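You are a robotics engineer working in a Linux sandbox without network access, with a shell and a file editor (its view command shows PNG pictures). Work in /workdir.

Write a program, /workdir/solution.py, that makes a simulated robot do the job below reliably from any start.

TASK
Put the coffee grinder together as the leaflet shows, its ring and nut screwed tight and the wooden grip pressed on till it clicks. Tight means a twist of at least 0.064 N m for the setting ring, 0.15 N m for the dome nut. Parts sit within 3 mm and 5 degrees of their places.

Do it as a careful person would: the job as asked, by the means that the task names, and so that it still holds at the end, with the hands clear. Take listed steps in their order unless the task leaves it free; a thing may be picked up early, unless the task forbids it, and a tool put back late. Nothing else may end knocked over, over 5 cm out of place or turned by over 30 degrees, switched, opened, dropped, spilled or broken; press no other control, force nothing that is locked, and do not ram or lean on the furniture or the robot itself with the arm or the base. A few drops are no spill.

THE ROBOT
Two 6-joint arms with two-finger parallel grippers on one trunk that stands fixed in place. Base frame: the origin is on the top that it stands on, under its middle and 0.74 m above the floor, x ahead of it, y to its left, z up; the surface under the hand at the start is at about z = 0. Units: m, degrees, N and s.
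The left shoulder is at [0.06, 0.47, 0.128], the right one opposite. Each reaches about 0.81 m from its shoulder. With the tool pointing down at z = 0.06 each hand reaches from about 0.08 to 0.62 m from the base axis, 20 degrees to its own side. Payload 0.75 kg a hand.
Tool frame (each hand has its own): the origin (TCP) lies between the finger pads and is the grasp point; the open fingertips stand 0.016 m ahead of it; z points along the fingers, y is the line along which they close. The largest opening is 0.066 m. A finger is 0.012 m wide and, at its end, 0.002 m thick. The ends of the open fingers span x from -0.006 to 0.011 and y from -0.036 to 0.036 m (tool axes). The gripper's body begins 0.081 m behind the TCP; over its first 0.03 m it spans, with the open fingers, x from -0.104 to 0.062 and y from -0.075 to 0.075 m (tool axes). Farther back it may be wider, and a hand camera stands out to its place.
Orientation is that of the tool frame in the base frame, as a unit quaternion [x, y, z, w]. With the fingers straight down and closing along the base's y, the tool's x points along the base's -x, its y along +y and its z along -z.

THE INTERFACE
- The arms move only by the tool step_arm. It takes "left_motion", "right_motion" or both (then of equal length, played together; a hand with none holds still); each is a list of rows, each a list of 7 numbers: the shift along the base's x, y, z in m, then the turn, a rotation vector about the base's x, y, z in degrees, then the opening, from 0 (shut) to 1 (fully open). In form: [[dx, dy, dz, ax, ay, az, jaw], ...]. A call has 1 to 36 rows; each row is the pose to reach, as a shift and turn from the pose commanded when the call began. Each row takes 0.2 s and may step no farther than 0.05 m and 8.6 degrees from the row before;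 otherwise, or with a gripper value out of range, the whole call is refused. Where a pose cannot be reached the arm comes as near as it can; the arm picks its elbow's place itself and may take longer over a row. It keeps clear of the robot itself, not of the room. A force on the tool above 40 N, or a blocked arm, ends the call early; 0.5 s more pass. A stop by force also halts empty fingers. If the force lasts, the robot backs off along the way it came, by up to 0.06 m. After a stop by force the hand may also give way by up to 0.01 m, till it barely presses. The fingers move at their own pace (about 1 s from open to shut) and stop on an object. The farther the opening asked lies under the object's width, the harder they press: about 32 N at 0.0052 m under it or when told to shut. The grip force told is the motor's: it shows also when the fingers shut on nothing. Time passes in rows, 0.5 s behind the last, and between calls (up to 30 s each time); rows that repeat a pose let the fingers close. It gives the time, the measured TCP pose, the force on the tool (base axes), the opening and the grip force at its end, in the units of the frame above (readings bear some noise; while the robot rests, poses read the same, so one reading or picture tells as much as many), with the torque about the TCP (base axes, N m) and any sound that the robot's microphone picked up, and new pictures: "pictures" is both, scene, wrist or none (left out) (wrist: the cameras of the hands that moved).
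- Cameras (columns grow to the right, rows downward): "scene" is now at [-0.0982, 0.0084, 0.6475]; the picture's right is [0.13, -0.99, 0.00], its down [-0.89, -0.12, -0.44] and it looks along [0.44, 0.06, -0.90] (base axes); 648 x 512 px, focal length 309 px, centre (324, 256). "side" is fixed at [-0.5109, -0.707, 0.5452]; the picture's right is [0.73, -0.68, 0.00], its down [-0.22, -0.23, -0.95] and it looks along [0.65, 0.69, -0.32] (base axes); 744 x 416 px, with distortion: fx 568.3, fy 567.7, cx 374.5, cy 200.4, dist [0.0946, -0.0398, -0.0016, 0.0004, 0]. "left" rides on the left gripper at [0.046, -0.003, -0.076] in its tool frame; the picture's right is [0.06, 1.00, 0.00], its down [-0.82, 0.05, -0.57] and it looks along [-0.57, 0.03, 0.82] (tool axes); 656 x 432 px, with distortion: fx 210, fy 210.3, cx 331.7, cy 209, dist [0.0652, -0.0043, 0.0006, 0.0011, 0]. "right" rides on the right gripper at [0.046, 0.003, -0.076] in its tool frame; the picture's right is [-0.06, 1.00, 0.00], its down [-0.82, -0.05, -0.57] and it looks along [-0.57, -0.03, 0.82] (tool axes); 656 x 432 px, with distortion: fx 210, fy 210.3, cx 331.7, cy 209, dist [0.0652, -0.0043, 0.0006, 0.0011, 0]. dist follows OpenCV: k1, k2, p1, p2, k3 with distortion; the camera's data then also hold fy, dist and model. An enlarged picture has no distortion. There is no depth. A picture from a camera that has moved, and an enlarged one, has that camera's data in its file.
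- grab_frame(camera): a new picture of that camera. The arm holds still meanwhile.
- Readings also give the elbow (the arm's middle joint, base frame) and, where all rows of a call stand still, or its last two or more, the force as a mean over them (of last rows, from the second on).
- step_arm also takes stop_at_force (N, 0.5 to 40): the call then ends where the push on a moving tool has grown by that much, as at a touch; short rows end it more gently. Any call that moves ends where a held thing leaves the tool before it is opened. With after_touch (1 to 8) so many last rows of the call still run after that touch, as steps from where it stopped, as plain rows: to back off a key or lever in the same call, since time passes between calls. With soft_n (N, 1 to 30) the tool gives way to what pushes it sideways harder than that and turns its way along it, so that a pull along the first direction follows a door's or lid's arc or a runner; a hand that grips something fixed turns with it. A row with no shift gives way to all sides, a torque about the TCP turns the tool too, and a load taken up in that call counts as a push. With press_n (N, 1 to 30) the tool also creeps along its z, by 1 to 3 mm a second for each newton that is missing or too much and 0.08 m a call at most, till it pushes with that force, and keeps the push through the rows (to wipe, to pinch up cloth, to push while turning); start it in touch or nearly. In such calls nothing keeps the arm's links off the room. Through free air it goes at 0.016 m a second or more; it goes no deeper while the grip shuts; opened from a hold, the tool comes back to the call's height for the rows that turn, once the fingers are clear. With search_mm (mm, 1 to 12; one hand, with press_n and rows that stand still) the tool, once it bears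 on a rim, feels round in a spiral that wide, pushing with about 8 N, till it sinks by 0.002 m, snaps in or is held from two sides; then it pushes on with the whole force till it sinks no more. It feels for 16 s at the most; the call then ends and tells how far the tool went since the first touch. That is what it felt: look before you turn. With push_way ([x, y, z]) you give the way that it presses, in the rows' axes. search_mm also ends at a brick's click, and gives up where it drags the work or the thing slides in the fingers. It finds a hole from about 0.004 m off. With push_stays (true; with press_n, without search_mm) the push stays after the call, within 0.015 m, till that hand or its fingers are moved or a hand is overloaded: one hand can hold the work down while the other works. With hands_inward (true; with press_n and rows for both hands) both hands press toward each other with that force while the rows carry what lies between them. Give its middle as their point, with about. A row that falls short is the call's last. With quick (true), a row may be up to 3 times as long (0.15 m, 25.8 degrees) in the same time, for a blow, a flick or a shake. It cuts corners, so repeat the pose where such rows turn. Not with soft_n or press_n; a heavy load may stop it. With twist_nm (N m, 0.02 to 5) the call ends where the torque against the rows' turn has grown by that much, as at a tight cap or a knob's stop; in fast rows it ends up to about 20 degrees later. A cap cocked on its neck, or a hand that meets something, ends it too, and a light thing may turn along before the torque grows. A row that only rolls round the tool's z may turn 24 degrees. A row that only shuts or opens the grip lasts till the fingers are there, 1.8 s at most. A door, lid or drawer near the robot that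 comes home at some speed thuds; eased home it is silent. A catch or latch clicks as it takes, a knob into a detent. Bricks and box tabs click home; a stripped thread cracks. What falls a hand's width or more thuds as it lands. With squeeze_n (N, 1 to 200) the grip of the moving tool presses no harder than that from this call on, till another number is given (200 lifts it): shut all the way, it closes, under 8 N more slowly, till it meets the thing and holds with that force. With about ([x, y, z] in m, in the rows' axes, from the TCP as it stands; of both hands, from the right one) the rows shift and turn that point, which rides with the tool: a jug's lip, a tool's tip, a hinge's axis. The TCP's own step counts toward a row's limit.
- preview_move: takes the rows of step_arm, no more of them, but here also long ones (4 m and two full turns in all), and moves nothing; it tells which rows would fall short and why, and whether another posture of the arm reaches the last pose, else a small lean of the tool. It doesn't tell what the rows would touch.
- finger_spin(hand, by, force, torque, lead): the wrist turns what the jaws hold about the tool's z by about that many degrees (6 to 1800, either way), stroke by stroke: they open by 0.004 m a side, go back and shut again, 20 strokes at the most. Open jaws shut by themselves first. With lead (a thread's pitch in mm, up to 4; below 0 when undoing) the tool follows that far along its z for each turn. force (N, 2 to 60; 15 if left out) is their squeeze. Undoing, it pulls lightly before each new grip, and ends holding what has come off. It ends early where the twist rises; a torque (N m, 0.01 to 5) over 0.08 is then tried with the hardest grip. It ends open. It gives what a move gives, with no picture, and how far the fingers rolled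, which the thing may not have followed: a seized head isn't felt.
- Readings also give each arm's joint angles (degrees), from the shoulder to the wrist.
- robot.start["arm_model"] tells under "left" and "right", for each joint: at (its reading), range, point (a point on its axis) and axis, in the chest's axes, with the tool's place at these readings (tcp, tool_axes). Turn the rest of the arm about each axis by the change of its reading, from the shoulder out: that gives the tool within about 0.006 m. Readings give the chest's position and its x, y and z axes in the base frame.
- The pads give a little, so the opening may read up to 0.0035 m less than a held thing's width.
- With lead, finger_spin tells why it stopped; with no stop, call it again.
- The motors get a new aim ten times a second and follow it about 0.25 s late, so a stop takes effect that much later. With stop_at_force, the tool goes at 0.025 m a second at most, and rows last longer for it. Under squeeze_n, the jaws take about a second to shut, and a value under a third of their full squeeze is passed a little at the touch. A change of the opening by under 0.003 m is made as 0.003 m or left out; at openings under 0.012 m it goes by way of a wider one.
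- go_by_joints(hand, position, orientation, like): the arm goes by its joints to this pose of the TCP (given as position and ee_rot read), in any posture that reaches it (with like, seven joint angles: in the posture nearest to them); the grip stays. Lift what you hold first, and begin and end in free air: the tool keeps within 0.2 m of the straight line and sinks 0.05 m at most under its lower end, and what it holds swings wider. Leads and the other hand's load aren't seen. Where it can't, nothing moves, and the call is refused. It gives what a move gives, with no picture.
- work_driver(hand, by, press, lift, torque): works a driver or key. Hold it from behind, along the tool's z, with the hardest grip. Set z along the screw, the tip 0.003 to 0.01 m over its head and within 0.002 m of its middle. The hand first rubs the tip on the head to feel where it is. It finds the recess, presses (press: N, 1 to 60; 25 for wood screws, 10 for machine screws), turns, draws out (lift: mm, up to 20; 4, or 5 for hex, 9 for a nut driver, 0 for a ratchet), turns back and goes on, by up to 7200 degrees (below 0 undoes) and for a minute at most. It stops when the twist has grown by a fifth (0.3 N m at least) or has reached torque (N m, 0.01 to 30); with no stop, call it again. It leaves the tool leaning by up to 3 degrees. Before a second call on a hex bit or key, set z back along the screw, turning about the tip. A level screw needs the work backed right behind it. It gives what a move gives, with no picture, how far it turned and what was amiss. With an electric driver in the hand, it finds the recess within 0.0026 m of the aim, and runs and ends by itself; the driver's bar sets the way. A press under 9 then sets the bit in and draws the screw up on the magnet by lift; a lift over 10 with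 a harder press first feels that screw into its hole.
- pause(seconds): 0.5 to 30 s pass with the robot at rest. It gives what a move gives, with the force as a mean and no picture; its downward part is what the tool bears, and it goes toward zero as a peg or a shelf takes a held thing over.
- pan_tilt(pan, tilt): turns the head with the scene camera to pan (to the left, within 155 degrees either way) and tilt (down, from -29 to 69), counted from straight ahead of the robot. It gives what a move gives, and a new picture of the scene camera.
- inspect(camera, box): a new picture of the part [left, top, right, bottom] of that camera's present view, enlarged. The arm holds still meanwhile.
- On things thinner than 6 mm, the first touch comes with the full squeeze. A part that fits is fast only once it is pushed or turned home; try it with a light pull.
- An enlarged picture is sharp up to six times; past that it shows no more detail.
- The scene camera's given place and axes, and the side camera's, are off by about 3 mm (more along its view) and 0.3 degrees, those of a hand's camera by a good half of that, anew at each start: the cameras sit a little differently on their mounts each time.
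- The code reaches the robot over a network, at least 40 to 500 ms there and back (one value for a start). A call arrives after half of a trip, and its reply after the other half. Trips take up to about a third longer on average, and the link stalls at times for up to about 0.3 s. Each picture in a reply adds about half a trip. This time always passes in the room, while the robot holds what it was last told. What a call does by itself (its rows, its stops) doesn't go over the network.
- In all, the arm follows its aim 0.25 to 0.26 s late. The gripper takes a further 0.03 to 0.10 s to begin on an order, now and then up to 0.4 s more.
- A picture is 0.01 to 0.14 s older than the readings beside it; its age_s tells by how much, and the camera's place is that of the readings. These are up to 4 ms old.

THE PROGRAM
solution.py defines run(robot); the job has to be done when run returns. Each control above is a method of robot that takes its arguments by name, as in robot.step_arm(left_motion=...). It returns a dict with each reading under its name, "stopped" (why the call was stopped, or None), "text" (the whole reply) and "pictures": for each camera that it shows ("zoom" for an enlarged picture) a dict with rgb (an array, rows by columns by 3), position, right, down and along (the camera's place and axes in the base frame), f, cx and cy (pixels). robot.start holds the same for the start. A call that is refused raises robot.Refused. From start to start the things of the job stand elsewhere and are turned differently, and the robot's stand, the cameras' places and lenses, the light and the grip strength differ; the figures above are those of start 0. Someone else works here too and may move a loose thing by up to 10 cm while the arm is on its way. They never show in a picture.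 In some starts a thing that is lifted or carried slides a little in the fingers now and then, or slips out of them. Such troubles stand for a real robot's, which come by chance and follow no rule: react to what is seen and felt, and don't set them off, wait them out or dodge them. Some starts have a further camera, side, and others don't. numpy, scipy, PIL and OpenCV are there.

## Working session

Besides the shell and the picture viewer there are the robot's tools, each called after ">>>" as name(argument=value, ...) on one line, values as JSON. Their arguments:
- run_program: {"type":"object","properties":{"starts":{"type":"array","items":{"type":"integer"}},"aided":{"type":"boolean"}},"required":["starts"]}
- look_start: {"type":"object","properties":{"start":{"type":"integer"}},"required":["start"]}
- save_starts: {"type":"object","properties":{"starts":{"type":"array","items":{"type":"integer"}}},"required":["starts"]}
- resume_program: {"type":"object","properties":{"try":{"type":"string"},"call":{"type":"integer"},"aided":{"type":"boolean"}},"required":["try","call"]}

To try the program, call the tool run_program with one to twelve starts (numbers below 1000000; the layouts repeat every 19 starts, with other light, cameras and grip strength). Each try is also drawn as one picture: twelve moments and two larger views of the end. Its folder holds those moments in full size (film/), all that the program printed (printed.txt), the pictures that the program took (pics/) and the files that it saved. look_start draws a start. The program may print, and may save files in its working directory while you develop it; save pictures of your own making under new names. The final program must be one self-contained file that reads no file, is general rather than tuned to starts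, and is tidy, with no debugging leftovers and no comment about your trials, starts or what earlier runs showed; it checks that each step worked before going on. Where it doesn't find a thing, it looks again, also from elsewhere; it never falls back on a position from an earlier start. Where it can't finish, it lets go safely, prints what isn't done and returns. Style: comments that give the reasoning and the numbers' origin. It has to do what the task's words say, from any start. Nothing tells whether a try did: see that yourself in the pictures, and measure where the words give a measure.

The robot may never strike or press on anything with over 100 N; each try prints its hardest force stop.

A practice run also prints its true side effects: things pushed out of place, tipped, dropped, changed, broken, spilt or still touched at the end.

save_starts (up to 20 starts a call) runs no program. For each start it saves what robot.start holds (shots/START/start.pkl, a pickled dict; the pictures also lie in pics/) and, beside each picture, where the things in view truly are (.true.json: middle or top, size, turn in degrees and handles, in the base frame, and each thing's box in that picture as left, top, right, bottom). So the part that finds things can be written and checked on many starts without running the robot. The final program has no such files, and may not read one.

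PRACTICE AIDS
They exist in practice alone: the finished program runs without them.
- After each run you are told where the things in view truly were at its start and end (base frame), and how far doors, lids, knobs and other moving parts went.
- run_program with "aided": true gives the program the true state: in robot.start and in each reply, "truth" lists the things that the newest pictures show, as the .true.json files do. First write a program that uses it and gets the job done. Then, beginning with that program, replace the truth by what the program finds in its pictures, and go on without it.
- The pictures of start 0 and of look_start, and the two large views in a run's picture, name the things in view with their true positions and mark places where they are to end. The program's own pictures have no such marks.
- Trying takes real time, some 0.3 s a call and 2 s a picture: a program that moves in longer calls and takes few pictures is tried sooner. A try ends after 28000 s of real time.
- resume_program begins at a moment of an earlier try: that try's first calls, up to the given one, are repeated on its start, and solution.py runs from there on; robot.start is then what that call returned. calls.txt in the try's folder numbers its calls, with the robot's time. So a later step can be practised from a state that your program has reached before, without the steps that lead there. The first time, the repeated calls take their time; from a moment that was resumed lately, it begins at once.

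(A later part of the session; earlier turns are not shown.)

```bash
cd /workdir/dev; cat src/50_arm.py
```

```text
# ---------------------------------------------------------------------------------------------
# The arms
# ---------------------------------------------------------------------------------------------

# Link lengths (m) and joint ranges from the arm model. The ranges are cut by a few degrees,
# since the aims lead the joints. The robot refuses to swing a shoulder inward beyond 77 degrees.
UPPER_ARM, FOREARM, HAND = np.array([0.06, 0, 0.3]), 0.3, 0.1997
LOWEST, HIGHEST = rad([-100, -45, 27, -170, 8, -162]), rad([76.3, 66, 172, 170, 120, 162])
FOLDED = rad([-14.5, 89.3, 0, 105.2])  # the middle joints when the hand is high and near its shoulder
WIDEST = 0.066
GRIP_POINT = np.array([0.0025, 0, 0.0145])  # in the tool frame, just behind the middle of the fingertips
CAMERA_PLACE = {'left': (0.0465, -0.0028, -0.0761), 'right': (0.0464, 0.0028, -0.0761)}


class Trouble(Exception):
    """A step didn't go as planned."""


def hand_at(point, facing, lean=0.0):
    """The tool's pose with the fingertips at a point, pointing down but leaning the way it faces.
    The hand's camera is at its back and looks that way."""
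    axes = rz(facing) @ ry(np.pi - lean)
    return pose(point - axes @ GRIP_POINT, axes)


@functools.cache
def hand_balls(opening):
    """The hand as balls (x, y, z, radius) in the tool frame."""
    balls = []
    for z in (16, 10, 2, -8, -20, -34, -48, -62, -76):
        corners = finger_section(z, opening)
        for x, y, _ in np.r_[corners, (corners[::2] + corners[1::2]) / 2]:
            balls += [(x, y, z, 0.04 * (16 - z)), (x, -y, z, 0.04 * (16 - z))]
    balls += [(x, y, -96, 20) for x in (-20, 20) for y in range(-63, 64, 21)]  # the rail
    balls += [(x, y, -100, 24) for x in (-85, -60, -35) for y in (-10, 10)] + [(-75, 0, -135, 30)]  # the bracket
    balls += [(46, 0, -84, 23)] + [(0, 0, z, 42) for z in (-130, -165, -200)]  # the camera and the wrist
    return np.array(balls) * MM


class Arm:
    """One arm. Its joints are read with errors of several degrees, which the belief learns; poses here are true ones."""

    def __init__(self, cell, name):
        self.cell, self.name, self.side = cell, name, -1 if name == 'left' else 1
        self.shoulder = np.array([0.06, -0.47 * self.side, 0.128])
        self.command, self.command_known = self.reading(), False
        self.opening, self.load, self.calibrated = WIDEST, None, False
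        self.trim, self.trim_doubt = np.zeros((6, 2)), np.tile(np.diag(rad([0.15, 0.1]) ** 2), (6, 1, 1))
        camera = Picture(cell.robot.start['pictures'][name]).pose
        self.mount = pose(CAMERA_PLACE[name], (inv(self.reading()) @ camera)[:3, :3])
        self.picture_offsets = [gap(camera @ inv(self.mount), self.reading())]
        cell.belief.put(name + ' joints', np.zeros(6), np.diag(rad([0.5, 0.5, 0.5, 2.5, 3, 2.5]) ** 2))
        cell.belief.put(name + ' base', np.eye(4), spread([9, 9, 4], 0.05))
        cell.belief.put(name + ' camera', self.mount, spread(1.7, 0.2))

    def __repr__(self):
        return self.name + ' hand'

    # Kinematics

    def links(self, q):
        """The elbow's place and the tool's pose."""
        heading = rz(self.side * q[0])
        elbow = self.shoulder + heading @ ry(q[1]) @ UPPER_ARM
        forearm = heading @ ry(q[1] + q[2])
        axes = forearm @ rz(self.side * q[3]) @ ry(q[4]) @ rz(self.side * q[5])
        return elbow, pose(elbow + FOREARM * forearm[:, 2] + HAND * axes[:, 2], axes)

    def solve(self, frame):
        """The joint angles for a pose, with the elbow up. Out of reach the arm is stretched."""
        wrist = frame[:3, 3] - HAND * frame[:3, 2] - self.shoulder
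        upper, crook = norm(UPPER_ARM), np.arctan2(UPPER_ARM[0], UPPER_ARM[2])
        bend = np.arccos(np.clip((wrist @ wrist - upper ** 2 - FOREARM ** 2) / (2 * upper * FOREARM), -1, 1))
        rise = np.arctan2(norm(wrist[:2]), wrist[2]) - np.arctan2(FOREARM * np.sin(bend), upper + FOREARM * np.cos(bend))
        rest = (rz(bearing(wrist)) @ ry(rise + bend)).T @ frame[:3, :3]
        return np.array([self.side * bearing(wrist), rise - crook, bend + crook, self.side * bearing(rest[:2, 2]),
                         np.arccos(np.clip(rest[2, 2], -1, 1)), self.side * np.arctan2(rest[2, 1], -rest[2, 0])])

    def reading(self):
        now = self.cell.readings
        return pose(now[self.name + '_position'], Rotation.from_quat(now[self.name + '_ee_rot']).as_matrix())

    def joints(self):
        return self.solve(self.reading())

    def width(self):
        return self.cell.readings[self.name + '_grip_width']

    def tool(self, q=None, values=None):
        values = self.cell.belief.values if values is None else values
        q = self.joints() if q is None else q
        return values[self.name + ' base'] @ self.links(q + values[self.name + ' joints'])[1]

    def joints_for(self, frame):
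        values = self.cell.belief.values
        return self.solve(inv(values[self.name + ' base']) @ frame) - values[self.name + ' joints']

    def reaches(self, frame):
        q = self.joints_for(frame)
        return bool(np.all((q > LOWEST) & (q < HIGHEST)))

    def balls(self, q, opening, load=None):
        """The forearm, the hand and what it holds (a part and its pose in the hand) as balls in the room."""
        balls = hand_balls(round(opening, 3))
        if load:
            balls = np.r_[balls, np.column_stack([apply(load[1], load[0].hull), np.zeros(len(load[0].hull))])]
        tool, elbow = self.tool(q), self.links(q)[0]
        forearm = np.linspace(apply(tool, (0, 0, -HAND)), elbow, 7)[1:]
        return np.r_[np.column_stack([apply(tool, balls[:, :3]), balls[:, 3]]), np.column_stack([forearm, np.full(6, 0.032)])]

    def carried(self):
        return (self.load, self.cell.belief.values[self.load]) if self.load else None

    # Motion

    def lag(self, q, ways):
        """How far each joint comes to rest from its aim after moving up (1), down (-1) or not at all.
        Sag and friction grow with the weight on the shoulder and the elbow; the trim is learned on the way."""
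        out = 0.06 * np.cos(q[1]) + 0.3 * np.sin(q[1]) + 0.3 * np.sin(q[1] + q[2])
        fore = 0.3 * np.sin(q[1] + q[2])
        sag = rad([0, 0.33 + 1.95 * out, 1.3 * fore, 0, 0, 0])
        friction = rad([0.18, 0.17 + 1.95 * out, 0.12 + 1.1 * fore, 0.17, 0.28, 0.25])
        return sag + self.trim[:, 0] - ways * (friction + self.trim[:, 1])

    def send(self, frames, **options):
        """Commands the poses in turn. Tells whether the arm went through them all."""
        dense = [self.command]
        for frame in frames:
            start, step = dense[-1], gap(dense[-1], frame)
            count = int(max(norm(step[:3]) / 0.048, norm(step[3:]) / rad(8.4))) + 1
            dense += [nudged(start, step * (k + 1) / count) for k in range(count)]
        for first in range(1, len(dense), 21):  # less than half a turn in one call
            chunk = dense[first:first + 21]
            steps = [gap(self.command, frame) for frame in chunk]
            rows = [[*step[:3].tolist(), *deg(step[3:]).tolist(), float(self.opening / WIDEST)] for step in steps]
            reply = self.cell.call('step_arm', **{self.name + '_motion': rows}, **options)
            self.command = chunk[-1]
            if self.load and self.width() < self.load.width / 3:
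                self.command, self.command_known, part = self.reading(), False, self.load
                self.cell.lose(part)
                raise Trouble(f'the {part} has slipped out of the fingers')
            if reply['stopped'] or 'out of reach' in reply['text']:
                self.command, self.command_known = self.reading(), False
                return False
            if 'press_n' in options:
                self.command, self.command_known = self.reading(), False
        return True

    def follow(self, path, free=True, **options):
        """Takes the joints along a path, each aim leading its joint by the lag. At the end the aims
        go to where the joints carry no friction, or they would creep on."""
        start = at = self.joints()
        ways, aims = np.zeros(6), []
        for q in path:
            moves = np.abs(q - at) > rad(0.05)
            ways, at = np.where(moves, np.sign(q - at), ways), np.where(moves, q, at)
            aims.append(at - self.lag(at, ways))
        aims += [aims[-1]] * 2 + [at - self.lag(at, 0)]
        done = self.send([self.links(q)[1] for q in aims], **options)
        self.trim_doubt += np.diag(rad([0.02, 0.015]) ** 2) * (1 + 30 * np.abs(at - start)[1:3].sum())
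        if done and free:
            # A Kalman step for each joint that was to move; every move also ends 0.12 degrees off at random.
            slope = np.column_stack([np.abs(ways), -ways])
            shared = np.einsum('jab,jb->ja', self.trim_doubt, slope)
            gain = shared / (np.sum(shared * slope, axis=1, keepdims=True) + rad(0.12) ** 2)
            self.trim += gain * np.clip(self.joints() - at, -rad(0.8), rad(0.8))[:, None]
            self.trim_doubt -= gain[:, :, None] * shared[:, None]
        return done

    def line(self, frame, speed=0.1, **options):
        """Goes straight to a pose."""
        start = self.tool()
        step = gap(start, frame)
        count = int(max(norm(step[:3]) / (0.2 * speed), norm(step[3:]) / rad(6))) + 1
        path = [self.joints_for(nudged(start, step * (k + 1) / count)) for k in range(count)]
        if np.any(np.abs(np.diff([self.joints()] + path, axis=0)) > rad(40)) or np.any((path < LOWEST - rad(5)) | (path > HIGHEST + rad([0.7, 3, 3, 3, 3, 3]))):
            raise Trouble(f'the {self} cannot go straight there')
        return self.follow(path, **options)

    def miss(self, frame, point=GRIP_POINT):
        """How far a point of the tool is from where it would be at the given pose."""
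        return apply(self.tool(), point) - apply(frame, point)

    def settle(self, frame, within, point=GRIP_POINT, height=1.5 * MM, tries=6):
        """Every move ends about half a millimetre off at random, so it is repeated till it is good."""
        for _ in range(tries):
            miss = self.miss(frame, point)
            if norm(miss[:2]) < within and abs(miss[2]) < height and norm(gap(self.tool(), frame)[3:]) < rad(0.8):
                return True
            if not self.line(frame):
                raise Trouble(f'the {self} met something')
        return False

    def grip(self, opening, squeeze=200):
        self.opening = float(np.clip(opening, 0, WIDEST))
        self.send([self.command] * 2, squeeze_n=squeeze)
        self.trim_doubt[1:3, 0, 0] += rad(0.15) ** 2  # the load may change

    def roll(self):
        return self.side * self.joints()[5]

    def turn(self, angle, **options):
        """Rolls the last joint alone, so that the hand stays where it is."""
        count = int(abs(angle) / rad(7)) + 1
        return self.send([self.command @ pose(axes=rz(each)) for each in np.linspace(0, angle, count + 1)[1:]] + [self.command @ pose(axes=rz(angle))], **options)

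    def bears(self):
        """The upward force on the tool."""
        return self.cell.readings[self.name + '_contact_force'][2]

    def twist(self):
        """The torque against a clockwise turn, as the motors tell it."""
        return -np.dot(self.cell.readings[self.name + '_wrist_torque'], self.reading()[:3, 2])

    def resume(self):
        """After a stop the commanded pose isn't known well; a move by joints sets it anew."""
        if not self.command_known:
            q = self.joints()
            frame = self.links(q - self.lag(q, 0))[1]
            like = deg(np.insert(q, 2, 0)).tolist()
            try:
                self.cell.call('go_by_joints', hand=self.name, position=frame[:3, 3].tolist(),
                               orientation=Rotation.from_matrix(frame[:3, :3]).as_quat().tolist(), like=like)
                self.command, self.command_known = frame, True
            except self.cell.robot.Refused:
                pass

    # Finding a way

    def room(self, path):
        """The least distance to anything at each of the joint angles."""
        opening = max(self.width(), self.opening)
        return self.cell.distance(np.array([self.balls(q, opening, self.carried()) for q in path]), (self,))

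    def raised(self, q, height, bow):
        """Joint angles that lift the tool to a height, drawn in as far as that takes. It rises
        straight (0), or in a bow toward the shoulder (1) or away from the grinder (2)."""
        frame, corners = self.tool(q), [q]
        inward = unit((self.shoulder - frame[:3, 3]) * (1, 1, 0))
        if bow:
            frame = shifted(frame, 0.05 * (inward if bow == 1 else unit((frame - self.cell.frame_of(BODY))[:3, 3] * (1, 1, 0))))
        rise = max(height - frame[2, 3], 0)
        for up in np.linspace(0, rise, int(np.ceil(rise / 0.075)) + 1)[1:]:
            frames = (shifted(frame, UP * up + inward * back) for back in np.arange(0, 0.3, 0.03))
            corners += [self.joints_for(each) for each in itertools.islice(filter(self.reaches, frames), 1)]
        return corners

    def between(self, corners):
        """Joint angles along the corners, in steps that fit a row."""
        path = []
        for a, b in zip(corners, corners[1:]):
            marks = [self.links(q)[1] for q in np.linspace(a, b, 7)]
            steps = np.array([gap(*pair) for pair in zip(marks, marks[1:])])
            count = int(6 * max(norm(steps[:, :3], axis=1).max() / 0.042, norm(steps[:, 3:], axis=1).max() / rad(8))) + 1
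            path += list(np.linspace(a, b, count + 1)[1:]) if np.abs(a - b).max() > 1e-6 else []
        return path or [corners[-1]]

    def way_to(self, goal):
        """The lowest way that keeps 25 mm from everything, or else the widest. Near its ends it may be as tight as they are."""
        start = self.joints()
        ends = self.room([start, goal])
        places = [self.tool(q)[:3, 3] for q in (start, goal)]
        options = []
        for bow, height, route in itertools.product(range(2 + (BODY in self.cell.carriers)), (0, *np.arange(0.1, 0.4, 0.04)), range(3)):
            up, down = self.raised(start, height, bow), self.raised(goal, height, bow)[::-1]
            far, near = sorted((up[-1], down[0]), key=lambda q: -q[1])
            # Straight across, or swinging round at the shorter reach, or folded up as when parked.
            across = [[], [np.r_[far[0], near[1:]]], [np.r_[q[0], FOLDED, q[5]] for q in (up[-1], down[0])]][route]
            path = self.between(up + across + down)
            checks = np.array([q for pair in zip([start] + path, path) for q in np.linspace(*pair, 3)[1:]])
            passed = np.array([self.tool(q)[:3, 3] for q in checks])
            needed = np.min([end - 3 * MM + 0.08 * norm(passed - place, axis=1) for end, place in zip(ends, places)], axis=0)
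            room = self.room(checks)
            options.append((np.min(room - np.minimum(needed, 0.025)), room.min(), path))
            if options[-1][0] >= 0:
                break
        spare, least, path = max(options, key=lambda option: option[0])
        if spare < -0.012 and least < 0.004:
            raise Trouble(f'the {self} finds no free way')
        return path

    def travel(self, frame, opening=None):
        """Goes to a pose through free air."""
        if not self.reaches(frame):
            raise Trouble(f'the {self} does not reach there')
        self.resume()
        if opening is not None and not self.load:
            self.opening = min(opening, WIDEST)
        path = self.way_to(self.joints_for(frame))
        before = path[-2] if len(path) > 1 else self.joints()
        if not self.follow(path[:-1] + [before + (path[-1] - before) * share for share in (0.6, 0.9, 1)]):
            raise Trouble(f'the {self} was stopped on its way')

    def park(self):
        """Swings the hand out to its own side, where it hides nothing from the head."""
        frame = self.tool(np.r_[rad(-50), FOLDED, 0])
        if norm(self.miss(frame)) > 0.05:
            self.travel(frame)
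```

```bash
cd /workdir/dev; cat src/70_hands.py
```

```text
# ---------------------------------------------------------------------------------------------
# Taking and leaving
# ---------------------------------------------------------------------------------------------

SPARE, LOOSE = 0.016, 0.010  # how much wider than a part the fingers open to take it, and to let it go
LEANS = (0, 15, -15, 30, -30, 45)
YAWS = rad(np.arange(0, 360, 30))
KEEP_OUT = 0.105  # a hand needs this much room from the grinder's axis to take something off the table


def backed(frame, distance):
    return shifted(frame, -distance * frame[:3, 2])


def burden(cell, arm, frames, opening, without=()):
    """How awkward it is for the hand to be at these poses: near things, or near the end of a joint's
    range. Infinite where it can't be. Only the fingertips may come right down to the table."""
    path = []
    for frame in frames:
        path.append(arm.joints_for(frame))
        if np.any((path[-1] < LOWEST) | (path[-1] > HIGHEST)):
            return np.inf
    balls = np.array([arm.balls(q, min(opening, WIDEST)) for q in path])
    if np.min(balls[..., 2] - 1.25 * balls[..., 3]) < -MM:
        return np.inf
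    room = cell.distance(balls, (TABLE, *cell.arms, *without))
    spare = np.minimum(path - LOWEST, HIGHEST - path) / rad([5, 10, 25, 10, 12, 40])
    strain = np.sum(np.maximum(1 - spare, 0) ** 2, axis=1).max() + 0.05 * abs(path[0][5])
    return strain + np.mean(np.maximum(1 - room / 0.012, 0) ** 2) * 4 if room.min() > MM else np.inf


def is_handy(frame, slope=0.3):
    """Whether the hand points down within 60 degrees, with its fingers closing about level."""
    return frame[2, 2] < -0.49 and abs(frame[2, 1]) < slope


def dip(lean):
    """A leaning fingertip has one corner lower."""
    return max(6.1 * np.sin(lean), -4 * np.sin(lean)) * MM


def grasps(part):
    """Ways to take a part, the plainest first: a cost, the tool's pose on the part as the fingers shut,
    and its pose afterwards. A hand that is tipped to one side pulls the part straight between its pads."""
    for tips, lean in itertools.product(((0,), (9, -9)), rad(LEANS[:-1] if part is SHAFT else LEANS)):
        for facing, tip in itertools.product(part.facings, rad(tips)):
            held = hand_at(part.hold + UP * dip(lean), facing, lean)
            yield abs(lean) / rad(30) + 2.5 * bool(tip), held @ pose(GRIP_POINT, rx(tip)) @ pose(-GRIP_POINT), held


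def fallen_grasps(part, frame):
    """The same for a part that has fallen over. The hand comes from its top end or from its foot. Square to
    its axis the fingers reach 3 mm deeper, or they would have it by their very tips; the hopper has no room for that."""
    options = []
    for lean in rad(np.arange(-180, 180, 7.5)):
        point, facings = np.r_[part.hold[:2], max(part.hold[2], 3 * MM + dip(lean))], part.facings
        if part.foot and np.cos(lean) < 0:
            point[2], _, facings = part.foot
        if len(facings) > 8:
            facings = rad(ALL_ROUND) + bearing(frame[2])
        for facing in facings if part is not HOPPER or abs(np.cos(lean)) > 0.49 else ():
            held = backed(hand_at(point, facing, lean), -3 * MM * np.sin(lean) ** 4)
            tool = frame @ held
            if is_handy(tool, 0.6):
                options.append(((np.pi - lean_of(tool)) / rad(45) + 8 * abs(tool[2, 1]), held, held))
    return sorted(options, key=lambda option: option[0])


def way_out(frame, part, grasp):
    """The direction in which an open hand leaves a part, and how far the part reaches beyond the
    fingertips that way. It goes up from a part that stands, and back along its fingers from a fallen one."""
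    out = UP if is_upright(frame) else -(frame @ grasp)[:3, 2]
    return out, max(np.max((apply(frame, part.hull) - apply(frame @ grasp, GRIP_POINT)) @ out), 0.01)


def best_way(cell, part, goals, without=(), limit=np.inf):
    """The easiest way to take a part and bring it to one of the goals, which are lists of its poses.
    Gives the arm, the grasp's two poses and the goal's key, or None."""
    frame, known = cell.frame_of(part), {}
    least, best = limit, None
    for (cost, grasp, held), arm in itertools.product(grasps(part) if is_upright(frame) else fallen_grasps(part, frame), cell.arms):
        if cost >= least:
            break
        keys = [key for key, goal in goals.items() if is_handy(goal[0] @ held)]
        out, above = way_out(frame, part, grasp)
        picks = [shifted(frame @ grasp, shift) for shift in (out * 0.002, out * 0.015, out * (above + 0.03), UP * 0.03)]
        cost += sum(failure[:2] == (part, arm) and norm(rotvec(failure[2].T @ grasp[:3, :3])) < rad(25) for failure in cell.failed)
        cost += burden(cell, arm, picks, part.width_at(grasp) + SPARE, (part, *without)) if keys else np.inf
        for key in keys:
            if cost >= least:
                break
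            puts = [each @ held for each in goals[key]]
            same = (arm, *np.round(puts[0].ravel(), 3))  # a round part comes to the same pose in many ways
            if same not in known:
                known[same] = burden(cell, arm, puts, part.width_at(grasp) + LOOSE, (part, *without)) + 4 * abs(puts[0][2, 1])
            if cost + known[same] < least:
                least, best = cost + known[same], (arm, (grasp, held), key)
    return best


def make_way(cell, *busy):
    for arm in cell.arms:
        if arm not in busy:
            arm.park()


def close_on(cell, arm, part, grasp, held):
    """Comes down on a part, looking twice on the way, and shuts the fingers."""
    def aim(up):
        return shifted(cell.frame_of(part) @ grasp, out * up)

    width, (out, above) = part.width_at(grasp), way_out(cell.frame_of(part), part, grasp)
    make_way(cell, arm)
    cell.failed.append((part, arm, grasp[:3, :3]))  # should the part be needed again, another grasp is tried first
    arm.travel(aim(above + 0.03), width + SPARE)
    cell.belief.loosen(part, spread([1.5, 1.5, 0], [0, 0, 2 if part is BODY else 7]), part.shape.middle)
    for up in (above + 0.008, 2 * MM):
        if not cell.look(arm, part, least=0.4):
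            cell.lose(part)
            raise Trouble(f'the {part} is not where it was')
        if not arm.line(aim(up), speed=0.06):
            raise Trouble(f'the {arm} met something over the {part}')
    arm.settle(aim(0), 1.5 * MM, height=1.2 * MM)
    arm.grip(0)
    if abs(arm.width() - width + 1.5 * MM) > 5 * MM:
        arm.grip(width + SPARE)
        arm.line(aim(above + 0.03))
        cell.lose(part)
        raise Trouble(f'the fingers missed the {part}')
    cell.hand_over(part, arm, spread([1, 1, 0.7], [2, 2, 4]))
    cell.belief.loosen(part, spread(0, [deg(norm(gap(grasp, held)[3:])), 0, 0]), part.hold)
    cell.presume(part, inv(held), [9, 0.4, 9], [1.5, 9, 9])  # the fingers centre what they take


def see_load(cell, arm):
    """Sees how the part lies in the hand. It may have slid, swung between the pads and rolled about its own axis."""
    part = arm.load
    for shift, turn in ((1.3, [0.7, 2.5, 1.5]), (3, [1, 7, 6])):
        frame = cell.belief.values[part]
        cell.belief.loosen(part, spread([shift, 0.2, shift], turn) + spread(0, [0, 0, 4], frame), apply(inv(frame), GRIP_POINT))
        if cell.look(arm, part, least=0.4):
            return True
    return False


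def lift_clear(cell, arm):
    """Lifts the load off any peg, socket or shaft that it is on."""
    frame = cell.frame_of(arm.load)
    on_grinder = norm((frame - cell.frame_of(BODY))[:2, 3]) < 0.1 and frame[2, 3] > 0.05
    arm.line(shifted(arm.tool(), UP * max(grinder_top(cell) + 0.01 - frame[2, 3] if on_grinder else 0.032, 0)), speed=0.05, free=not on_grinder)


def take(cell, arm, part, grasp):
    close_on(cell, arm, part, *grasp)
    lift_clear(cell, arm)
    see_load(cell, arm)


def grinder_top(cell):
    return max(cell.frame_of(part)[2, 3] + part.height for part in (BODY, *cell.mounted()))


def lower(cell, arm, aim, floor):
    """Lowers the load in short strides till it bears on something. The arm is soft, so a stride
    presses with a few newtons only; in free air it trails by up to 4 mm and reads up to 4 N.
    aim(up) is the tool's pose with the load that high over its place. Gives the height reached."""
    def height():
        return (arm.tool() @ cell.belief.values[arm.load] - aim(0) @ cell.belief.values[arm.load])[2, 3]

    up = height()
    while up > floor:
        up = max(up - 0.005, floor)
        arm.line(aim(up), speed=0.03, free=False)
        if height() - up > 0.005 or height() - up > 0.002 and arm.bears() > 6.5:
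            break
    return height()


def let_go(cell, arm, carrier, clear):
    """Opens the fingers and lifts their tips to a height."""
    part = arm.load
    cell.hand_over(part, carrier, spread([0.7, 0.7, 1], 1.5))
    arm.grip(arm.width() + LOOSE)
    if not is_upright(cell.frame_of(part)):
        arm.line(backed(arm.tool(), 0.025), speed=0.05)
    arm.line(shifted(arm.tool(), UP * max(clear - apply(arm.tool(), GRIP_POINT)[2], 0.02)), speed=0.07)


def footprint(blocks, frame=np.eye(4)):
    """Blocks as upright rods that fill them: x, y, the top's height and the radius."""
    rods = []
    for x, y, z, a, b, h, r in blocks:
        grid = [np.linspace(r - half, half - r, int((half - r) / 0.008) + 1 + (half > r)) for half in (a, b)]
        rods += [(x + u, y + v, z + h, r) for u, v in itertools.product(*grid)]
    rods = np.array(rods)
    return np.column_stack([apply(frame, rods[:, :3]), rods[:, 3]])


def footprints(cell):
    """Those of all that stands on the table, with the robot and the clutter under the key None."""
    loose = [part for part in cell.things() if cell.carriers[part] is None]
    return {None: footprint(np.r_[ROBOT_BLOCKS, cell.clutter])} | {part: footprint(part.blocks, cell.frame_of(part)) for part in loose}


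def free_spots(cell, part, bodies=()):
    """Places on the table with room around the part, clear of the grinder's poses, the handiest first."""
    rods = np.concatenate([rods for thing, rods in footprints(cell).items() if thing is not part])
    radius = norm(((part.hull - part.shape.middle) @ cell.frame_of(part)[:3, :3].T)[:, :2], axis=1).max()
    spots = []
    for x, y in itertools.product(np.arange(0.08, 0.5, 0.02), np.arange(-0.3, 0.56, 0.02)):
        room = np.min(np.hypot(rods[:, 0] - x, rods[:, 1] - y) - rods[:, 3] - 0.3 * rods[:, 2]) - radius
        apart = min(norm(body[:2, 3] - (x, y)) for body in (cell.frame_of(BODY), *bodies)) - radius
        near, far = sorted(norm(arm.shoulder[:2] - (x, y)) for arm in cell.arms)
        if room > 0.004 and apart > KEEP_OUT and 0.2 < near < 0.55:
            tight = max(0.04 - room, 0) * 6 + max(0.015 - room, 0) * 30 + max(KEEP_OUT + 0.02 - apart, 0) * 10
            spots.append((tight + max(far - 0.56, 0) + norm(cell.frame_of(part)[:2, 3] - (x, y)) / 2, x, y))
    return [np.array([x, y, 0]) for _, x, y in sorted(spots)]


def set_down(cell, arm, frame):
    """Puts the load on the table, or the shaft, which can't stand by itself, into its socket."""
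    part = arm.load
    deep = 0.02 * (part is SHAFT and is_upright(frame))

    def aim(up):
        return shifted(cell.frame_of(BOARD) @ on_board if deep else frame, UP * up) @ inv(cell.belief.values[part])

    on_board = inv(cell.frame_of(BOARD)) @ frame if deep else None
    arm.travel(aim(deep + 0.03))
    see_load(cell, arm)
    if deep:
        cell.look(arm, BOARD)
    arm.line(aim(deep + 0.008), speed=0.06)
    if deep:
        arm.settle(aim(deep + 0.008), MM, cell.belief.values[part][:3, 3])
    lower(cell, arm, aim, -3 * MM)
    let_go(cell, arm, None, apply(frame, part.hull)[:, 2].max() + 0.025)
    now = cell.frame_of(part)
    if is_upright(frame):
        cell.presume(part, pose((*now[:2, 3], frame[2, 3]), rz(yaw_of(now))), [9, 9, 0.3], [0.2, 0.2, 9])
    else:  # it may roll
        cell.belief.loosen(part, spread([4, 4, 1], [4, 4, 8]) + spread(0, [0, 0, 15], now), part.shape.middle)
    if not cell.look(arm, part, least=0.4 if is_upright(frame) else 0.6):
        cell.lose(part)
        raise Trouble(f'the {part} did not stay where it was put')


def resting(part, spot, axes):
    """The pose of a part that rests with its middle over a spot."""
    return pose(spot - axes @ part.shape.middle * (1, 1, 0) - UP * np.min(part.shape.corners @ axes[2]), axes)


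def on_table(part, spot, yaws=YAWS, tilt=0):
    """Goals for setting a part down. Their keys are the yaw and, for a part that isn't on its foot,
    how it is rolled. It mustn't be propped up by a tab."""
    heights = {roll: resting(part, spot, ry(tilt) @ rz(roll))[2, 3] for roll in (rad(ALL_ROUND) if tilt else [0])}
    rolls = [roll for roll, height in heights.items() if height < min(heights.values()) + MM]
    return {(yaw, roll): [shifted(resting(part, spot, rz(yaw) @ ry(tilt) @ rz(roll)), UP * up) for up in (0.002, 0.03)]
            for yaw in yaws for roll in rolls}


def carry(cell, part, places, way):
    arm, grasp, key = way
    take(cell, arm, part, grasp)
    set_down(cell, arm, shifted(places[key][0], -UP * 0.002))


def could_bring(cell, part, frame, goals, limit=4):
    with cell.supposing(part, frame):
        return best_way(cell, part, goals, limit=limit) is not None


def move_aside(cell, part, goals, bodies=()):
    """Stands a part on a free spot from which it can be brought to one of the goals. If the body is yet
    to be slid, that spot is clear of the given poses, and any such spot does at a pinch."""
    spots = free_spots(cell, part, bodies)
    for choosy, spot in itertools.product((True, False)[:1 + bool(bodies)], spots[:30] + spots[30:150:3]):
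        if not best_way(cell, part, on_table(part, spot)):
            continue
        yaws = YAWS
        if choosy:
            with cell.supposing(BODY, bodies[-1] if bodies else cell.frame_of(BODY)):
                good = [yaw for yaw in (YAWS if part.repeats else YAWS[:1]) if could_bring(cell, part, resting(part, spot, rz(yaw)), goals)]
            yaws = YAWS if good and not part.repeats else good
        places = on_table(part, spot, yaws)
        if way := best_way(cell, part, places):
            return carry(cell, part, places, way)
    raise Trouble(f'neither hand can move the {part}')


def turn_up(cell, part, goals=None):
    """At the table a hand can turn a fallen part by a good right angle. If that doesn't bring it onto its
    foot, it is laid on its side, or at least elsewhere, so that the next move gets it further."""
    spots, now = free_spots(cell, part), lean_of(cell.frame_of(part))
    tilts = [tilt for tilt in part.tilts[part is SHAFT:] if now - rad(115) < tilt < now + rad(20)]
    for tilt, spot in itertools.product(tilts, spots[:6] + spots[6:200:8]):
        places = on_table(part, spot, YAWS, tilt)
        further = goals or on_table(part, spot, YAWS, part.tilts[int(tilt > rad(100))])
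        while way := best_way(cell, part, places):
            if not tilt or could_bring(cell, part, places[way[2]][0], further, 5):
                return carry(cell, part, places, way)
            places = {key: place for key, place in places.items() if key[0] != way[2][0]}
    raise Trouble(f'neither hand can stand the {part} up')


def fetch(cell, part, goals):
    """Takes a part so that it can be brought to one of the goals, by way of the table if need be.
    Gives the arm and the goal's key."""
    for _ in range(3):
        way = best_way(cell, part, goals)
        if way:
            take(cell, way[0], part, way[1])
            return way[0], way[2]
        (move_aside if is_upright(cell.frame_of(part)) else turn_up)(cell, part, goals)
    raise Trouble(f'neither hand can bring the {part} to its place')
```

```bash
cd /workdir/dev; cat src/75_find.py
```

```text
# ---------------------------------------------------------------------------------------------
# Finding things. Colour tells where a part may be, and its outline in an enlarged picture decides.
# ---------------------------------------------------------------------------------------------

# Warmth, greenness and brightness from the logarithms of red, green and blue. Counted from the
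# table's own, they hardly change with the light or the camera.
TONES = np.array([[1, 0, -1], [-0.5, 1, -0.5], [1 / 3, 1 / 3, 1 / 3]], np.float32)
# In the order of the search: each part's tones, and the radius (mm) of a patch that has them.
LOOKS = {BODY: (0.57, -0.13, -0.75, 45), BOARD: (0.39, -0.05, 0.03, 50), HOPPER: (0.87, -0.14, -1.24, 36), DRAWER: (0.61, -0.04, -0.39, 28),
         SHAFT: (0.25, -0.06, -0.5, 8), WASHER: (0.1, -0.12, 0.09, 9), CRANK: (0.04, -0.08, -0.82, 8), BURR: (0.1, -0.04, -0.67, 20),
         GRIP: (0.46, -0.03, -0.02, 12), NUT: (0.88, 0.16, -0.48, 10), RING: (1.0, 0.13, -0.6, 12), SPACER: (0.0, 0.02, -1.4, 6),
         SPRING: (0.02, -0.08, -0.22, 7)}
ON_BOARD = {SHAFT: (0.025, 0.08, 0.008), WASHER: (-0.03, 0.02, 0.018)}  # in its socket, and on its peg
PITCH = 0.003
GROUND = np.stack(np.meshgrid(np.arange(-0.06, 0.72, PITCH), np.arange(-0.81, 0.81, PITCH), indexing='ij'), axis=-1)
# Shares of an outline that count as a find from afar, from near by, and at a pinch for a big thing. By chance up to
# 0.45 of it is found, and from afar up to 0.75 on a thing of similar shape.
SURE, CLOSE, LIKELY = 0.78, 0.6, 0.55


def corners_of(blocks):
    around = np.array([(np.cos(angle), np.sin(angle), z) for angle in rad(np.arange(22.5, 360, 45)) for z in (-1, 1)])
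    radius = blocks[:, None, 6:] * (1, 1, 0)
    return blocks[:, None, :3] + (blocks[:, None, 3:6] - radius) * np.sign(around) + radius * around * 1.1


class Overview:
    """A camera's whole view, with its colours counted from the table's."""

    def __init__(self, cell, arm):
        self.cell, self.arm, self.picture = cell, arm, cell.picture(arm)
        self.back = inv(cell.eye(arm, self.picture)(cell.belief.values))
        self.reached = np.min([norm(GROUND - each.shoulder[:2], axis=-1) for each in cell.arms], axis=0) < 0.66
        self.robot = self.mask(corners_of(ROBOT_BLOCKS))
        for each in cell.arms:
            if each is arm:
                self.robot |= self.mask(apply(arm.tool(), fingers(arm.width()).corners).reshape(2, -1, 3))
            else:
                q = each.joints()
                limbs = [each.shoulder, each.links(q)[0], apply(each.tool(q), (0, 0, -HAND)), apply(each.tool(q), GRIP_POINT)]
                self.robot |= self.mask(corners_of(np.array([(*p, 0.04, 0.04, 0.04, 0.04) for p in pair])).reshape(-1, 3) for pair in zip(limbs, limbs[1:]))
        tones = np.log(self.picture.rgb + np.float32(8)) @ TONES.T
        middle = self.reached & (self.on_plane(~self.robot, 0) > 0.9) & (np.abs(GROUND - (0.25, 0)) < (0.25, 0.4)).all(axis=-1)
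        samples = self.on_plane(tones, 0)[middle]
        self.tones = tones - np.median(samples[samples[:, 1] > np.median(samples[:, 1])], axis=0)
        self.bare = (np.abs(self.tones) < (0.25, 0.06, 0.7)).all(axis=-1)

    def mask(self, clouds):
        """The pixels within the outlines of some clouds of points."""
        mask = np.zeros(self.picture.size[::-1], np.uint8)
        for cloud in clouds:
            seen = apply(self.back, cloud)
            if np.any(seen[:, 2] > 0.01):
                cv2.fillConvexPoly(mask, cv2.convexHull(self.picture.pixels(seen[seen[:, 2] > 0.01]).round().astype(np.int32)), 1)
        return mask > 0

    def known(self, *but):
        clouds = [apply(self.cell.frame_of(part), corners_of(part.blocks)) for part in self.cell.things() if part not in but]
        return self.robot | self.mask(np.concatenate(clouds) if clouds else [])

    def on_plane(self, image, height, ground=GROUND):
        """An image as it falls on the ground's grid, lifted to a height."""
        pixels = self.picture.pixels(apply(self.back, np.dstack([ground, np.full(ground.shape[:2], height)])))
        return cv2.remap(image.astype(np.float32), pixels.astype(np.float32), None, cv2.INTER_LINEAR)

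    def spots(self, part, count):
        """The likeliest places of a part: patches that nothing else explains, with free table around
        them. Colour only ranks them, since metal may glare."""
        *tone, core = LOOKS[part]
        height = min(part.height * 0.6, 0.025) if part is not BODY else 0.06
        known = cv2.dilate(self.known(BOARD).astype(np.uint8), np.ones((3, 3))) > 0
        if BOARD in self.cell.things():
            board = self.known() & ~known
            known |= board & (np.abs(self.tones - np.median(self.tones[board], axis=0)) < (0.15, 0.06, 0.25)).all(axis=-1)
        tones, odd = self.on_plane(self.tones * ~known[..., None], height), 1 - self.on_plane(self.bare | known, height)
        misfit = np.sum(((cv2.GaussianBlur(tones, (0, 0), core * MM / PITCH / 2) - tone) / (0.15, 0.05, 0.3)) ** 2, axis=-1)
        inner, outer = (2 * int(radius * MM / PITCH) + 1 for radius in (1.5 * core + 3, 2 * core + 12))
        around = (cv2.blur(odd, (outer, outer)) * outer ** 2 - cv2.blur(odd, (inner, inner)) * inner ** 2) / (outer ** 2 - inner ** 2)
        merit = (cv2.GaussianBlur(odd, (0, 0), core * MM / PITCH / 2) - around - np.minimum(misfit, 12) / 24) * self.reached
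        spots = []
        while len(spots) < count and merit.max() > 0.03:
            spots.append(np.r_[GROUND[np.unravel_index(merit.argmax(), merit.shape)], height])
            merit[norm(GROUND - spots[-1][:2], axis=-1) < 2 * core * MM + 0.01] = 0
        return spots

    def clutter(self):
        """Blocks for all else that stands on the table. A thing is taken to be as tall as the picture
        allows, up to the height of the leaflets."""
        other = cv2.morphologyEx((~self.bare & ~self.known()).astype(np.uint8), cv2.MORPH_OPEN, np.ones((7, 7)))
        ground, heights = GROUND[3::7, 3::7], np.arange(0, 0.265, 0.02)
        solid = np.cumprod([self.on_plane(~other.astype(bool), height, ground) < 0.5 for height in heights], axis=0)
        blocks = []
        for row, tops in zip(ground, solid.sum(axis=0)):
            for top, run in itertools.groupby(zip(np.ceil(tops / 2) * 0.04, row), key=lambda item: item[0]):
                places = [place for _, place in run]
                if top:
                    blocks.append((*np.mean(places, axis=0), top / 2, 3.5 * PITCH, 3.5 * PITCH * len(places), top / 2, 0))
        return np.array(blocks).reshape(-1, 7)


Guess = collections.namedtuple('Guess', 'evidence share part frame doubt fitted')


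def standing(cell, part, place, axes):
    """The pose of a part that rests with its middle over a place, and the doubt of that pose.
    On the board or across its edge it may lie higher, and aslant. On its side it may be rolled any way."""
    frame = resting(part, place * (1, 1, 0), axes)
    rolled = spread(0, [0, 0, 45 * (part.repeats > 1 and not is_upright(frame))], axes)
    if BOARD in cell.things() and block_distance(apply(inv(cell.frame_of(BOARD)) @ frame, part.hull) * (1, 1, 0), BOARD.blocks[:1]).min() < MM:
        return shifted(frame, UP * 0.008), spread([4, 4, 5], [8, 8, 6]) + rolled
    return frame, spread([3, 3, 0.3], [0.15, 0.15, 6]) if is_upright(frame) else spread([3, 3, 1], [3, 3, 6]) + rolled


def home(cell, part):
    """A special pose that a lost part may have, and its doubt: on its seat if it was last over that, or its own on the board."""
    if part in cell.upset and part in PARTS[2:] and {*PARTS[:PARTS.index(part)]} <= {BODY, *cell.mounted()} and BODY not in cell.lost:
        seat = seat_of(cell, part, 0, 2 * MM)[:3, 3]
        if norm((cell.upset[part][:3, 3] - seat)[:2]) < 0.04:
            return pose(seat, rz(yaw_of(cell.upset[part]))), spread([1.5, 1.5, 3], [3, 3, 15])
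    if part in ON_BOARD and BOARD in cell.things():
        return cell.frame_of(BOARD) @ pose(ON_BOARD[part]), spread([1.5, 1.5, 0.3], [0.7, 0.7, 15])
    return None


def try_out(cell, arm, picture, part, frame, doubt):
    """Each edge that is found adds to the evidence for a pose, and each missing one takes from it.
    The share of the outline that is found counts for less if the part is mostly hidden."""
    cell.note(part, frame, doubt)
    score, fitted = cell.fit(arm, picture, part, least=np.inf)
    points, shown = cell.in_sight(arm, picture, part)
    cell.lost.add(part)
    return Guess(points * (score - LIKELY), score * min(1, 2 * shown), part, frame, doubt, fitted)


def inside_another(cell, part, frame):
    core = apply(frame, part.shape.middle + 0.6 * (part.hull - part.shape.middle))
    return any(np.mean(block_distance(apply(inv(cell.frame_of(other)), core), other.blocks[1:5] if other is BOARD else other.blocks) < 0) > 0.2
               for other in cell.things())


def guess_home(cell, arm, part):
    """With no search there are fewer chance fits, so a smaller share will do."""
    expected = home(cell, part)
    picture = expected and cell.picture(arm, apply(expected[0], part.hull), 0.01)
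    guess = picture and try_out(cell, arm, picture, part, *expected)
    return guess and guess._replace(share=guess.share + 0.2)


def guess_near(cell, arm, part, spot):
    """The best pose for a part near a spot, or None."""
    stances = part.stances if part in cell.upset else part.stances[:1]
    radii = [0.008 + 0.3 * norm(np.ptp(part.hull @ stance.T, axis=0)[:2]) for stance in stances]
    picture = cell.picture(arm, spot[None], part.shape.reach + max(radii))
    if picture is None:
        return None
    eye, tried = cell.eye(arm, picture)(cell.belief.values), []

    def on_ray(point, axes):
        ray, height = point - eye[:3, 3], apply(standing(cell, part, spot, axes)[0], part.shape.middle)[2]
        return standing(cell, part, eye[:3, 3] + ray * (height - eye[2, 3]) / ray[2], axes)

    for stance, radius in zip(stances, radii):
        repeats = part.repeats if abs(stance[2, 2]) > 0.99 else 1
        yaws = np.arange(0, 2 * np.pi / repeats, min(rad(15), 0.008 / part.shape.reach)) if repeats else [0]
        found = [eye @ frame for _, frame in search(picture, part.shape, [inv(eye) @ on_ray(spot, rz(yaw) @ stance)[0] for yaw in yaws], radius)]
        poses = [on_ray(apply(frame, part.shape.middle), rz(turn) @ frame[:3, :3])
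                 for frame in found[:3 if repeats else 2] for turn in (0, np.pi)[:1 + (repeats == 1)]]
        if part is CRANK:  # across the board's edge or its rails, it slopes
            poses += [(nudged(frame, np.r_[0, 0, 0.005, frame[:3, 1] * slope], apply(frame, part.shape.middle)), doubt)
                      for frame, doubt in poses[:2] if is_upright(frame) and frame[2, 3] > 0.005 for slope in rad([-14, 14])]
        tried += [try_out(cell, arm, picture, part, *each) for each in poses if not inside_another(cell, part, each[0])]
    return max((guess for guess in tried if not inside_another(cell, part, guess.fitted)), key=lambda guess: guess.evidence, default=None)


def accept(cell, arm, guess):
    part = guess.part
    cell.note(part, guess.frame, guess.doubt)
    if part is BODY and BODY in cell.upset and cell.upset[BODY][:3, 0] @ guess.frame[:3, 0] < 0:
        turn_round(cell, BODY)
    if not cell.look(arm, part, least=0.35):
        cell.lost.add(part)
    elif guess.frame[2, 3] > 0.05 and (cell.frame_of(part) - seat_of(cell, part, 0))[2, 3] < 2.5 * MM:
        cell.hand_over(part, BODY, spread(0, 0))


def look_for_lost(view):
    """Notes the parts that are plainly seen; these leave fewer places for the others. How a small part has
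    fallen can't be told from afar. Gives the places that call for a closer look, the likeliest first."""
    cell, arm, hints = view.cell, view.arm, []
    for (count, for_big), part in itertools.product(((3, 0.7), (7, LIKELY)), LOOKS):
        if part not in cell.lost:
            continue
        big = part in (BODY, BOARD)
        least = for_big if big else np.inf if part in cell.upset else SURE
        near = (guess_near(cell, arm, part, spot) for spot in view.spots(part, count))
        guesses = []
        for guess in filter(None, itertools.chain([guess_home(cell, arm, part)], near)):
            guesses.append(guess)
            if guess.share > max(least, SURE):
                break
        guesses.sort(key=lambda guess: -guess.share)
        if guesses and guesses[0].share > least:
            accept(cell, arm, guesses[0])
        elif not big and count > 3:
            hints += [(guess.share, part, apply(guess.fitted, part.shape.middle)) for guess in guesses[:3]]
            hints += [(1, part, apply(home(cell, part)[0], part.shape.middle))] if home(cell, part) else []
            hints += [(LIKELY, part, np.r_[cell.upset[part][:2, 3], 0.01])] if part in cell.upset else []
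    return [hint[1:] for hint in sorted(hints, key=lambda hint: -hint[0])]


def look_closely(cell, place):
    """Brings a hand's camera to where it sees a place from near by and aslant, and notes the lost part that is there."""
    marks, options = place + 0.015 * np.array([(1, 0, 0), (-1, 0, 0), (0, 1, 0), (0, -1, 0)]), [(np.inf, None, None)]
    backs = {thing: inv(cell.frame_of(thing)) for thing in cell.things()}
    for arm, height, facing, lean in itertools.product(cell.arms, (0.07, 0.14, 0.22), YAWS, rad([0, 30])):
        frame = hand_at(place + rz(facing) @ (-0.7 * height, 0, height), facing, lean)
        cost = burden(cell, arm, [frame, shifted(frame, -UP * 0.02)], WIDEST)
        if cost < np.inf and not arm.load:
            hidden = [thing.shape.hides(apply(back @ frame, CAMERA_PLACE[arm.name]), apply(back, marks)) for thing, back in backs.items()]
            options.append((cost + 12 * height + 4 * np.mean(np.any(hidden, axis=0)), arm, frame))
    _, arm, frame = min(options, key=lambda option: option[0])
    if arm:
        make_way(cell, arm)
        arm.travel(frame, WIDEST)
        guesses = []
        for part in sorted(cell.lost - {BODY, BOARD}, key=PARTS.index):
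            at_home = home(cell, part) and norm((home(cell, part)[0][:3, 3] - place)[:2]) < 0.02
            guesses += [at_home and guess_home(cell, arm, part), place[2] < 0.08 and guess_near(cell, arm, part, place)]
        best = max(filter(None, guesses), key=lambda guess: guess.share, default=None)
        if best and best.share > CLOSE:
            accept(cell, arm, best)


def turn_round(cell, thing):
    cell.belief.derive(thing, lambda values: values[thing] @ pose(axes=rz(np.pi)))


def tell_front(cell):
    """The body's outline is nearly the same from the front and from behind. Colour tells them apart:
    the opening shows the black base plate, where the back wall is as brown as the corners."""
    def views():
        yield None
        options = []
        for arm, side, skew, lean in itertools.product(cell.arms, (1, -1), rad([0, 25, -25, 50, -50]), rad([15, 0, 30, -15])):
            facing = side * np.pi / 2 + skew
            frame = cell.frame_of(BODY) @ hand_at(rz(facing) @ (-0.11, 0, 0.13), facing, lean)
            options.append((burden(cell, arm, [frame, shifted(frame, -UP * 0.015)], WIDEST) + abs(skew), arm, frame))
        for cost, arm, frame in sorted(options, key=lambda option: option[0])[:6:2]:
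            if cost < np.inf:
                make_way(cell, arm)
                arm.travel(frame, WIDEST)
                see_body(cell, arm)
                yield arm

    for arm in views():
        body, eye = cell.frame_of(BODY), cell.eye(arm)(cell.belief.values)
        toward = unit(apply(inv(body), eye[:3, 3]) - (0, 0, 0.02))
        side = np.sign(toward[1])
        points = np.array([(x, side * 48.5, z) for x in (-38, 38, -12, -6, 0, 6, 12) for z in (17, 20, 23)]) * MM
        hidden = np.any([shape.hides(inv(frame)[:3, 3], apply(inv(frame) @ inv(eye) @ body, points))
                         for shape, frame in cell.in_front(BODY, eye, None) + [(BODY.shape, inv(eye) @ body)]], axis=0)
        picture = abs(toward[1]) > 0.3 and not hidden[6:].any() and not hidden[:6].all() and cell.picture(arm, apply(body, points), 0.01)
        if picture:
            pixels = picture.pixels(apply(inv(eye) @ body, points))
            warmth = cv2.remap(np.log(cv2.blur(picture.rgb, (5, 5)) + np.float32(8)) @ TONES[0], pixels[None].astype(np.float32), None, cv2.INTER_LINEAR)[0]
            colder = np.median(warmth[:6][~hidden[:6]]) - np.median(warmth[6:])
            if not 0.12 < colder < 0.25:
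                return turn_round(cell, BODY) if (colder > 0.2) != (side < 0) else None
    raise Trouble("the body's front cannot be seen")


def calibrate(cell, arm):
    """Looks at the nearest big thing from three sides, which tells the errors of the wrist's joints.
    From afar that thing may have been taken for standing the other way round."""
    thing = min({BODY, BOARD} - cell.lost, key=lambda part: norm(cell.frame_of(part)[:3, 3] - arm.shoulder) - 0.2 * (part is BODY))
    place = cell.frame_of(thing)[:3, 3]
    heading = bearing(place - arm.shoulder)

    def is_seen():
        for least in (0.75, 0.75, 0.6, 0.6):
            if cell.look(arm, thing, least):
                return True
            turn_round(cell, thing)
        return False

    seen = []
    for facing, lean in rad([(0, 25), (90, 0), (-90, 0)]):
        frames = [hand_at(place - rz(heading) @ (back, 0, 0) + UP * 0.17, heading + facing, lean) for back in np.arange(0, 0.2, 0.02)]
        frames = [frame for frame in frames if burden(cell, arm, [frame, shifted(frame, -UP * 0.02)], WIDEST) < 1]
        if frames:
            make_way(cell, arm)
            arm.travel(frames[0], WIDEST)
            seen.append(is_seen())
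    if seen and not any(seen):
        cell.lose(thing)
        raise Trouble(f'the {thing} is not where it was')
    arm.calibrated = True


def vantage_points(cell):
    """Places from which the hands' cameras see behind things."""
    for (heading, turn), arm in itertools.product(((20, 90), (55, -90), (40, 0), (0, 60), (70, 0), (65, 90)), cell.arms):
        heading = arm.side * rad(heading)
        frame = hand_at(arm.shoulder + rz(heading) @ (0.4, 0, 0.13), heading + arm.side * rad(turn))
        if not arm.load and burden(cell, arm, [frame, shifted(frame, -UP * 0.02)], WIDEST) < 2:
            yield arm, frame


def still_there(cell, part):
    """A part that the head can't see well is taken to be where it was; a hand looks before it takes it."""
    least = 0.6 if part in (BODY, BOARD) else 0.4
    cell.belief.loosen(part, spread([1, 1, 0], [0, 0, 1]), part.shape.middle)
    picture = cell.picture(None, apply(cell.frame_of(part), part.hull), 0.008)
    return not picture or cell.in_sight(None, picture, part)[1] < 0.5 or cell.fit(None, picture, part, least)[0] >= least


def survey(cell):
    """Checks that all loose things are where they were, and looks for those that are missing: with the
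    head, then from near by at each likely place, then from one vantage point after another."""
    make_way(cell)
    cell.head = Picture(cell.call('pan_tilt', pan=14, tilt=58)['pictures']['scene']).pose  # the whole table is in view
    for part in cell.things():
        if cell.carriers[part] is None and not still_there(cell, part):
            cell.lose(part)
    if CRANK in cell.mounted() and BODY not in cell.lost:
        with contextlib.suppress(Trouble):
            see_crank(cell, None)
    view = Overview(cell, None)
    hints, tour, looked_at = look_for_lost(view), vantage_points(cell), []
    while True:
        cell.clutter = view.clutter()
        for arm in cell.arms:
            if not arm.calibrated and {BODY, BOARD} - cell.lost:
                calibrate(cell, arm)
        missing = cell.lost - {BOARD}
        if not missing:
            return
        hints = [(part, place) for part, place in hints if part in missing and all(norm(place - other) > 0.015 for other in looked_at)]
        if hints and len(looked_at) < 20:
            looked_at.append(hints[0][1])
            with contextlib.suppress(Trouble):
                look_closely(cell, looked_at[-1])
            continue
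        arm, frame = next(tour, (None, None))
        if not arm:
            raise Trouble(f'the {" and the ".join(map(str, missing))} cannot be found')
        make_way(cell, arm)
        arm.travel(frame, WIDEST)
        hints = look_for_lost(Overview(cell, arm))
```

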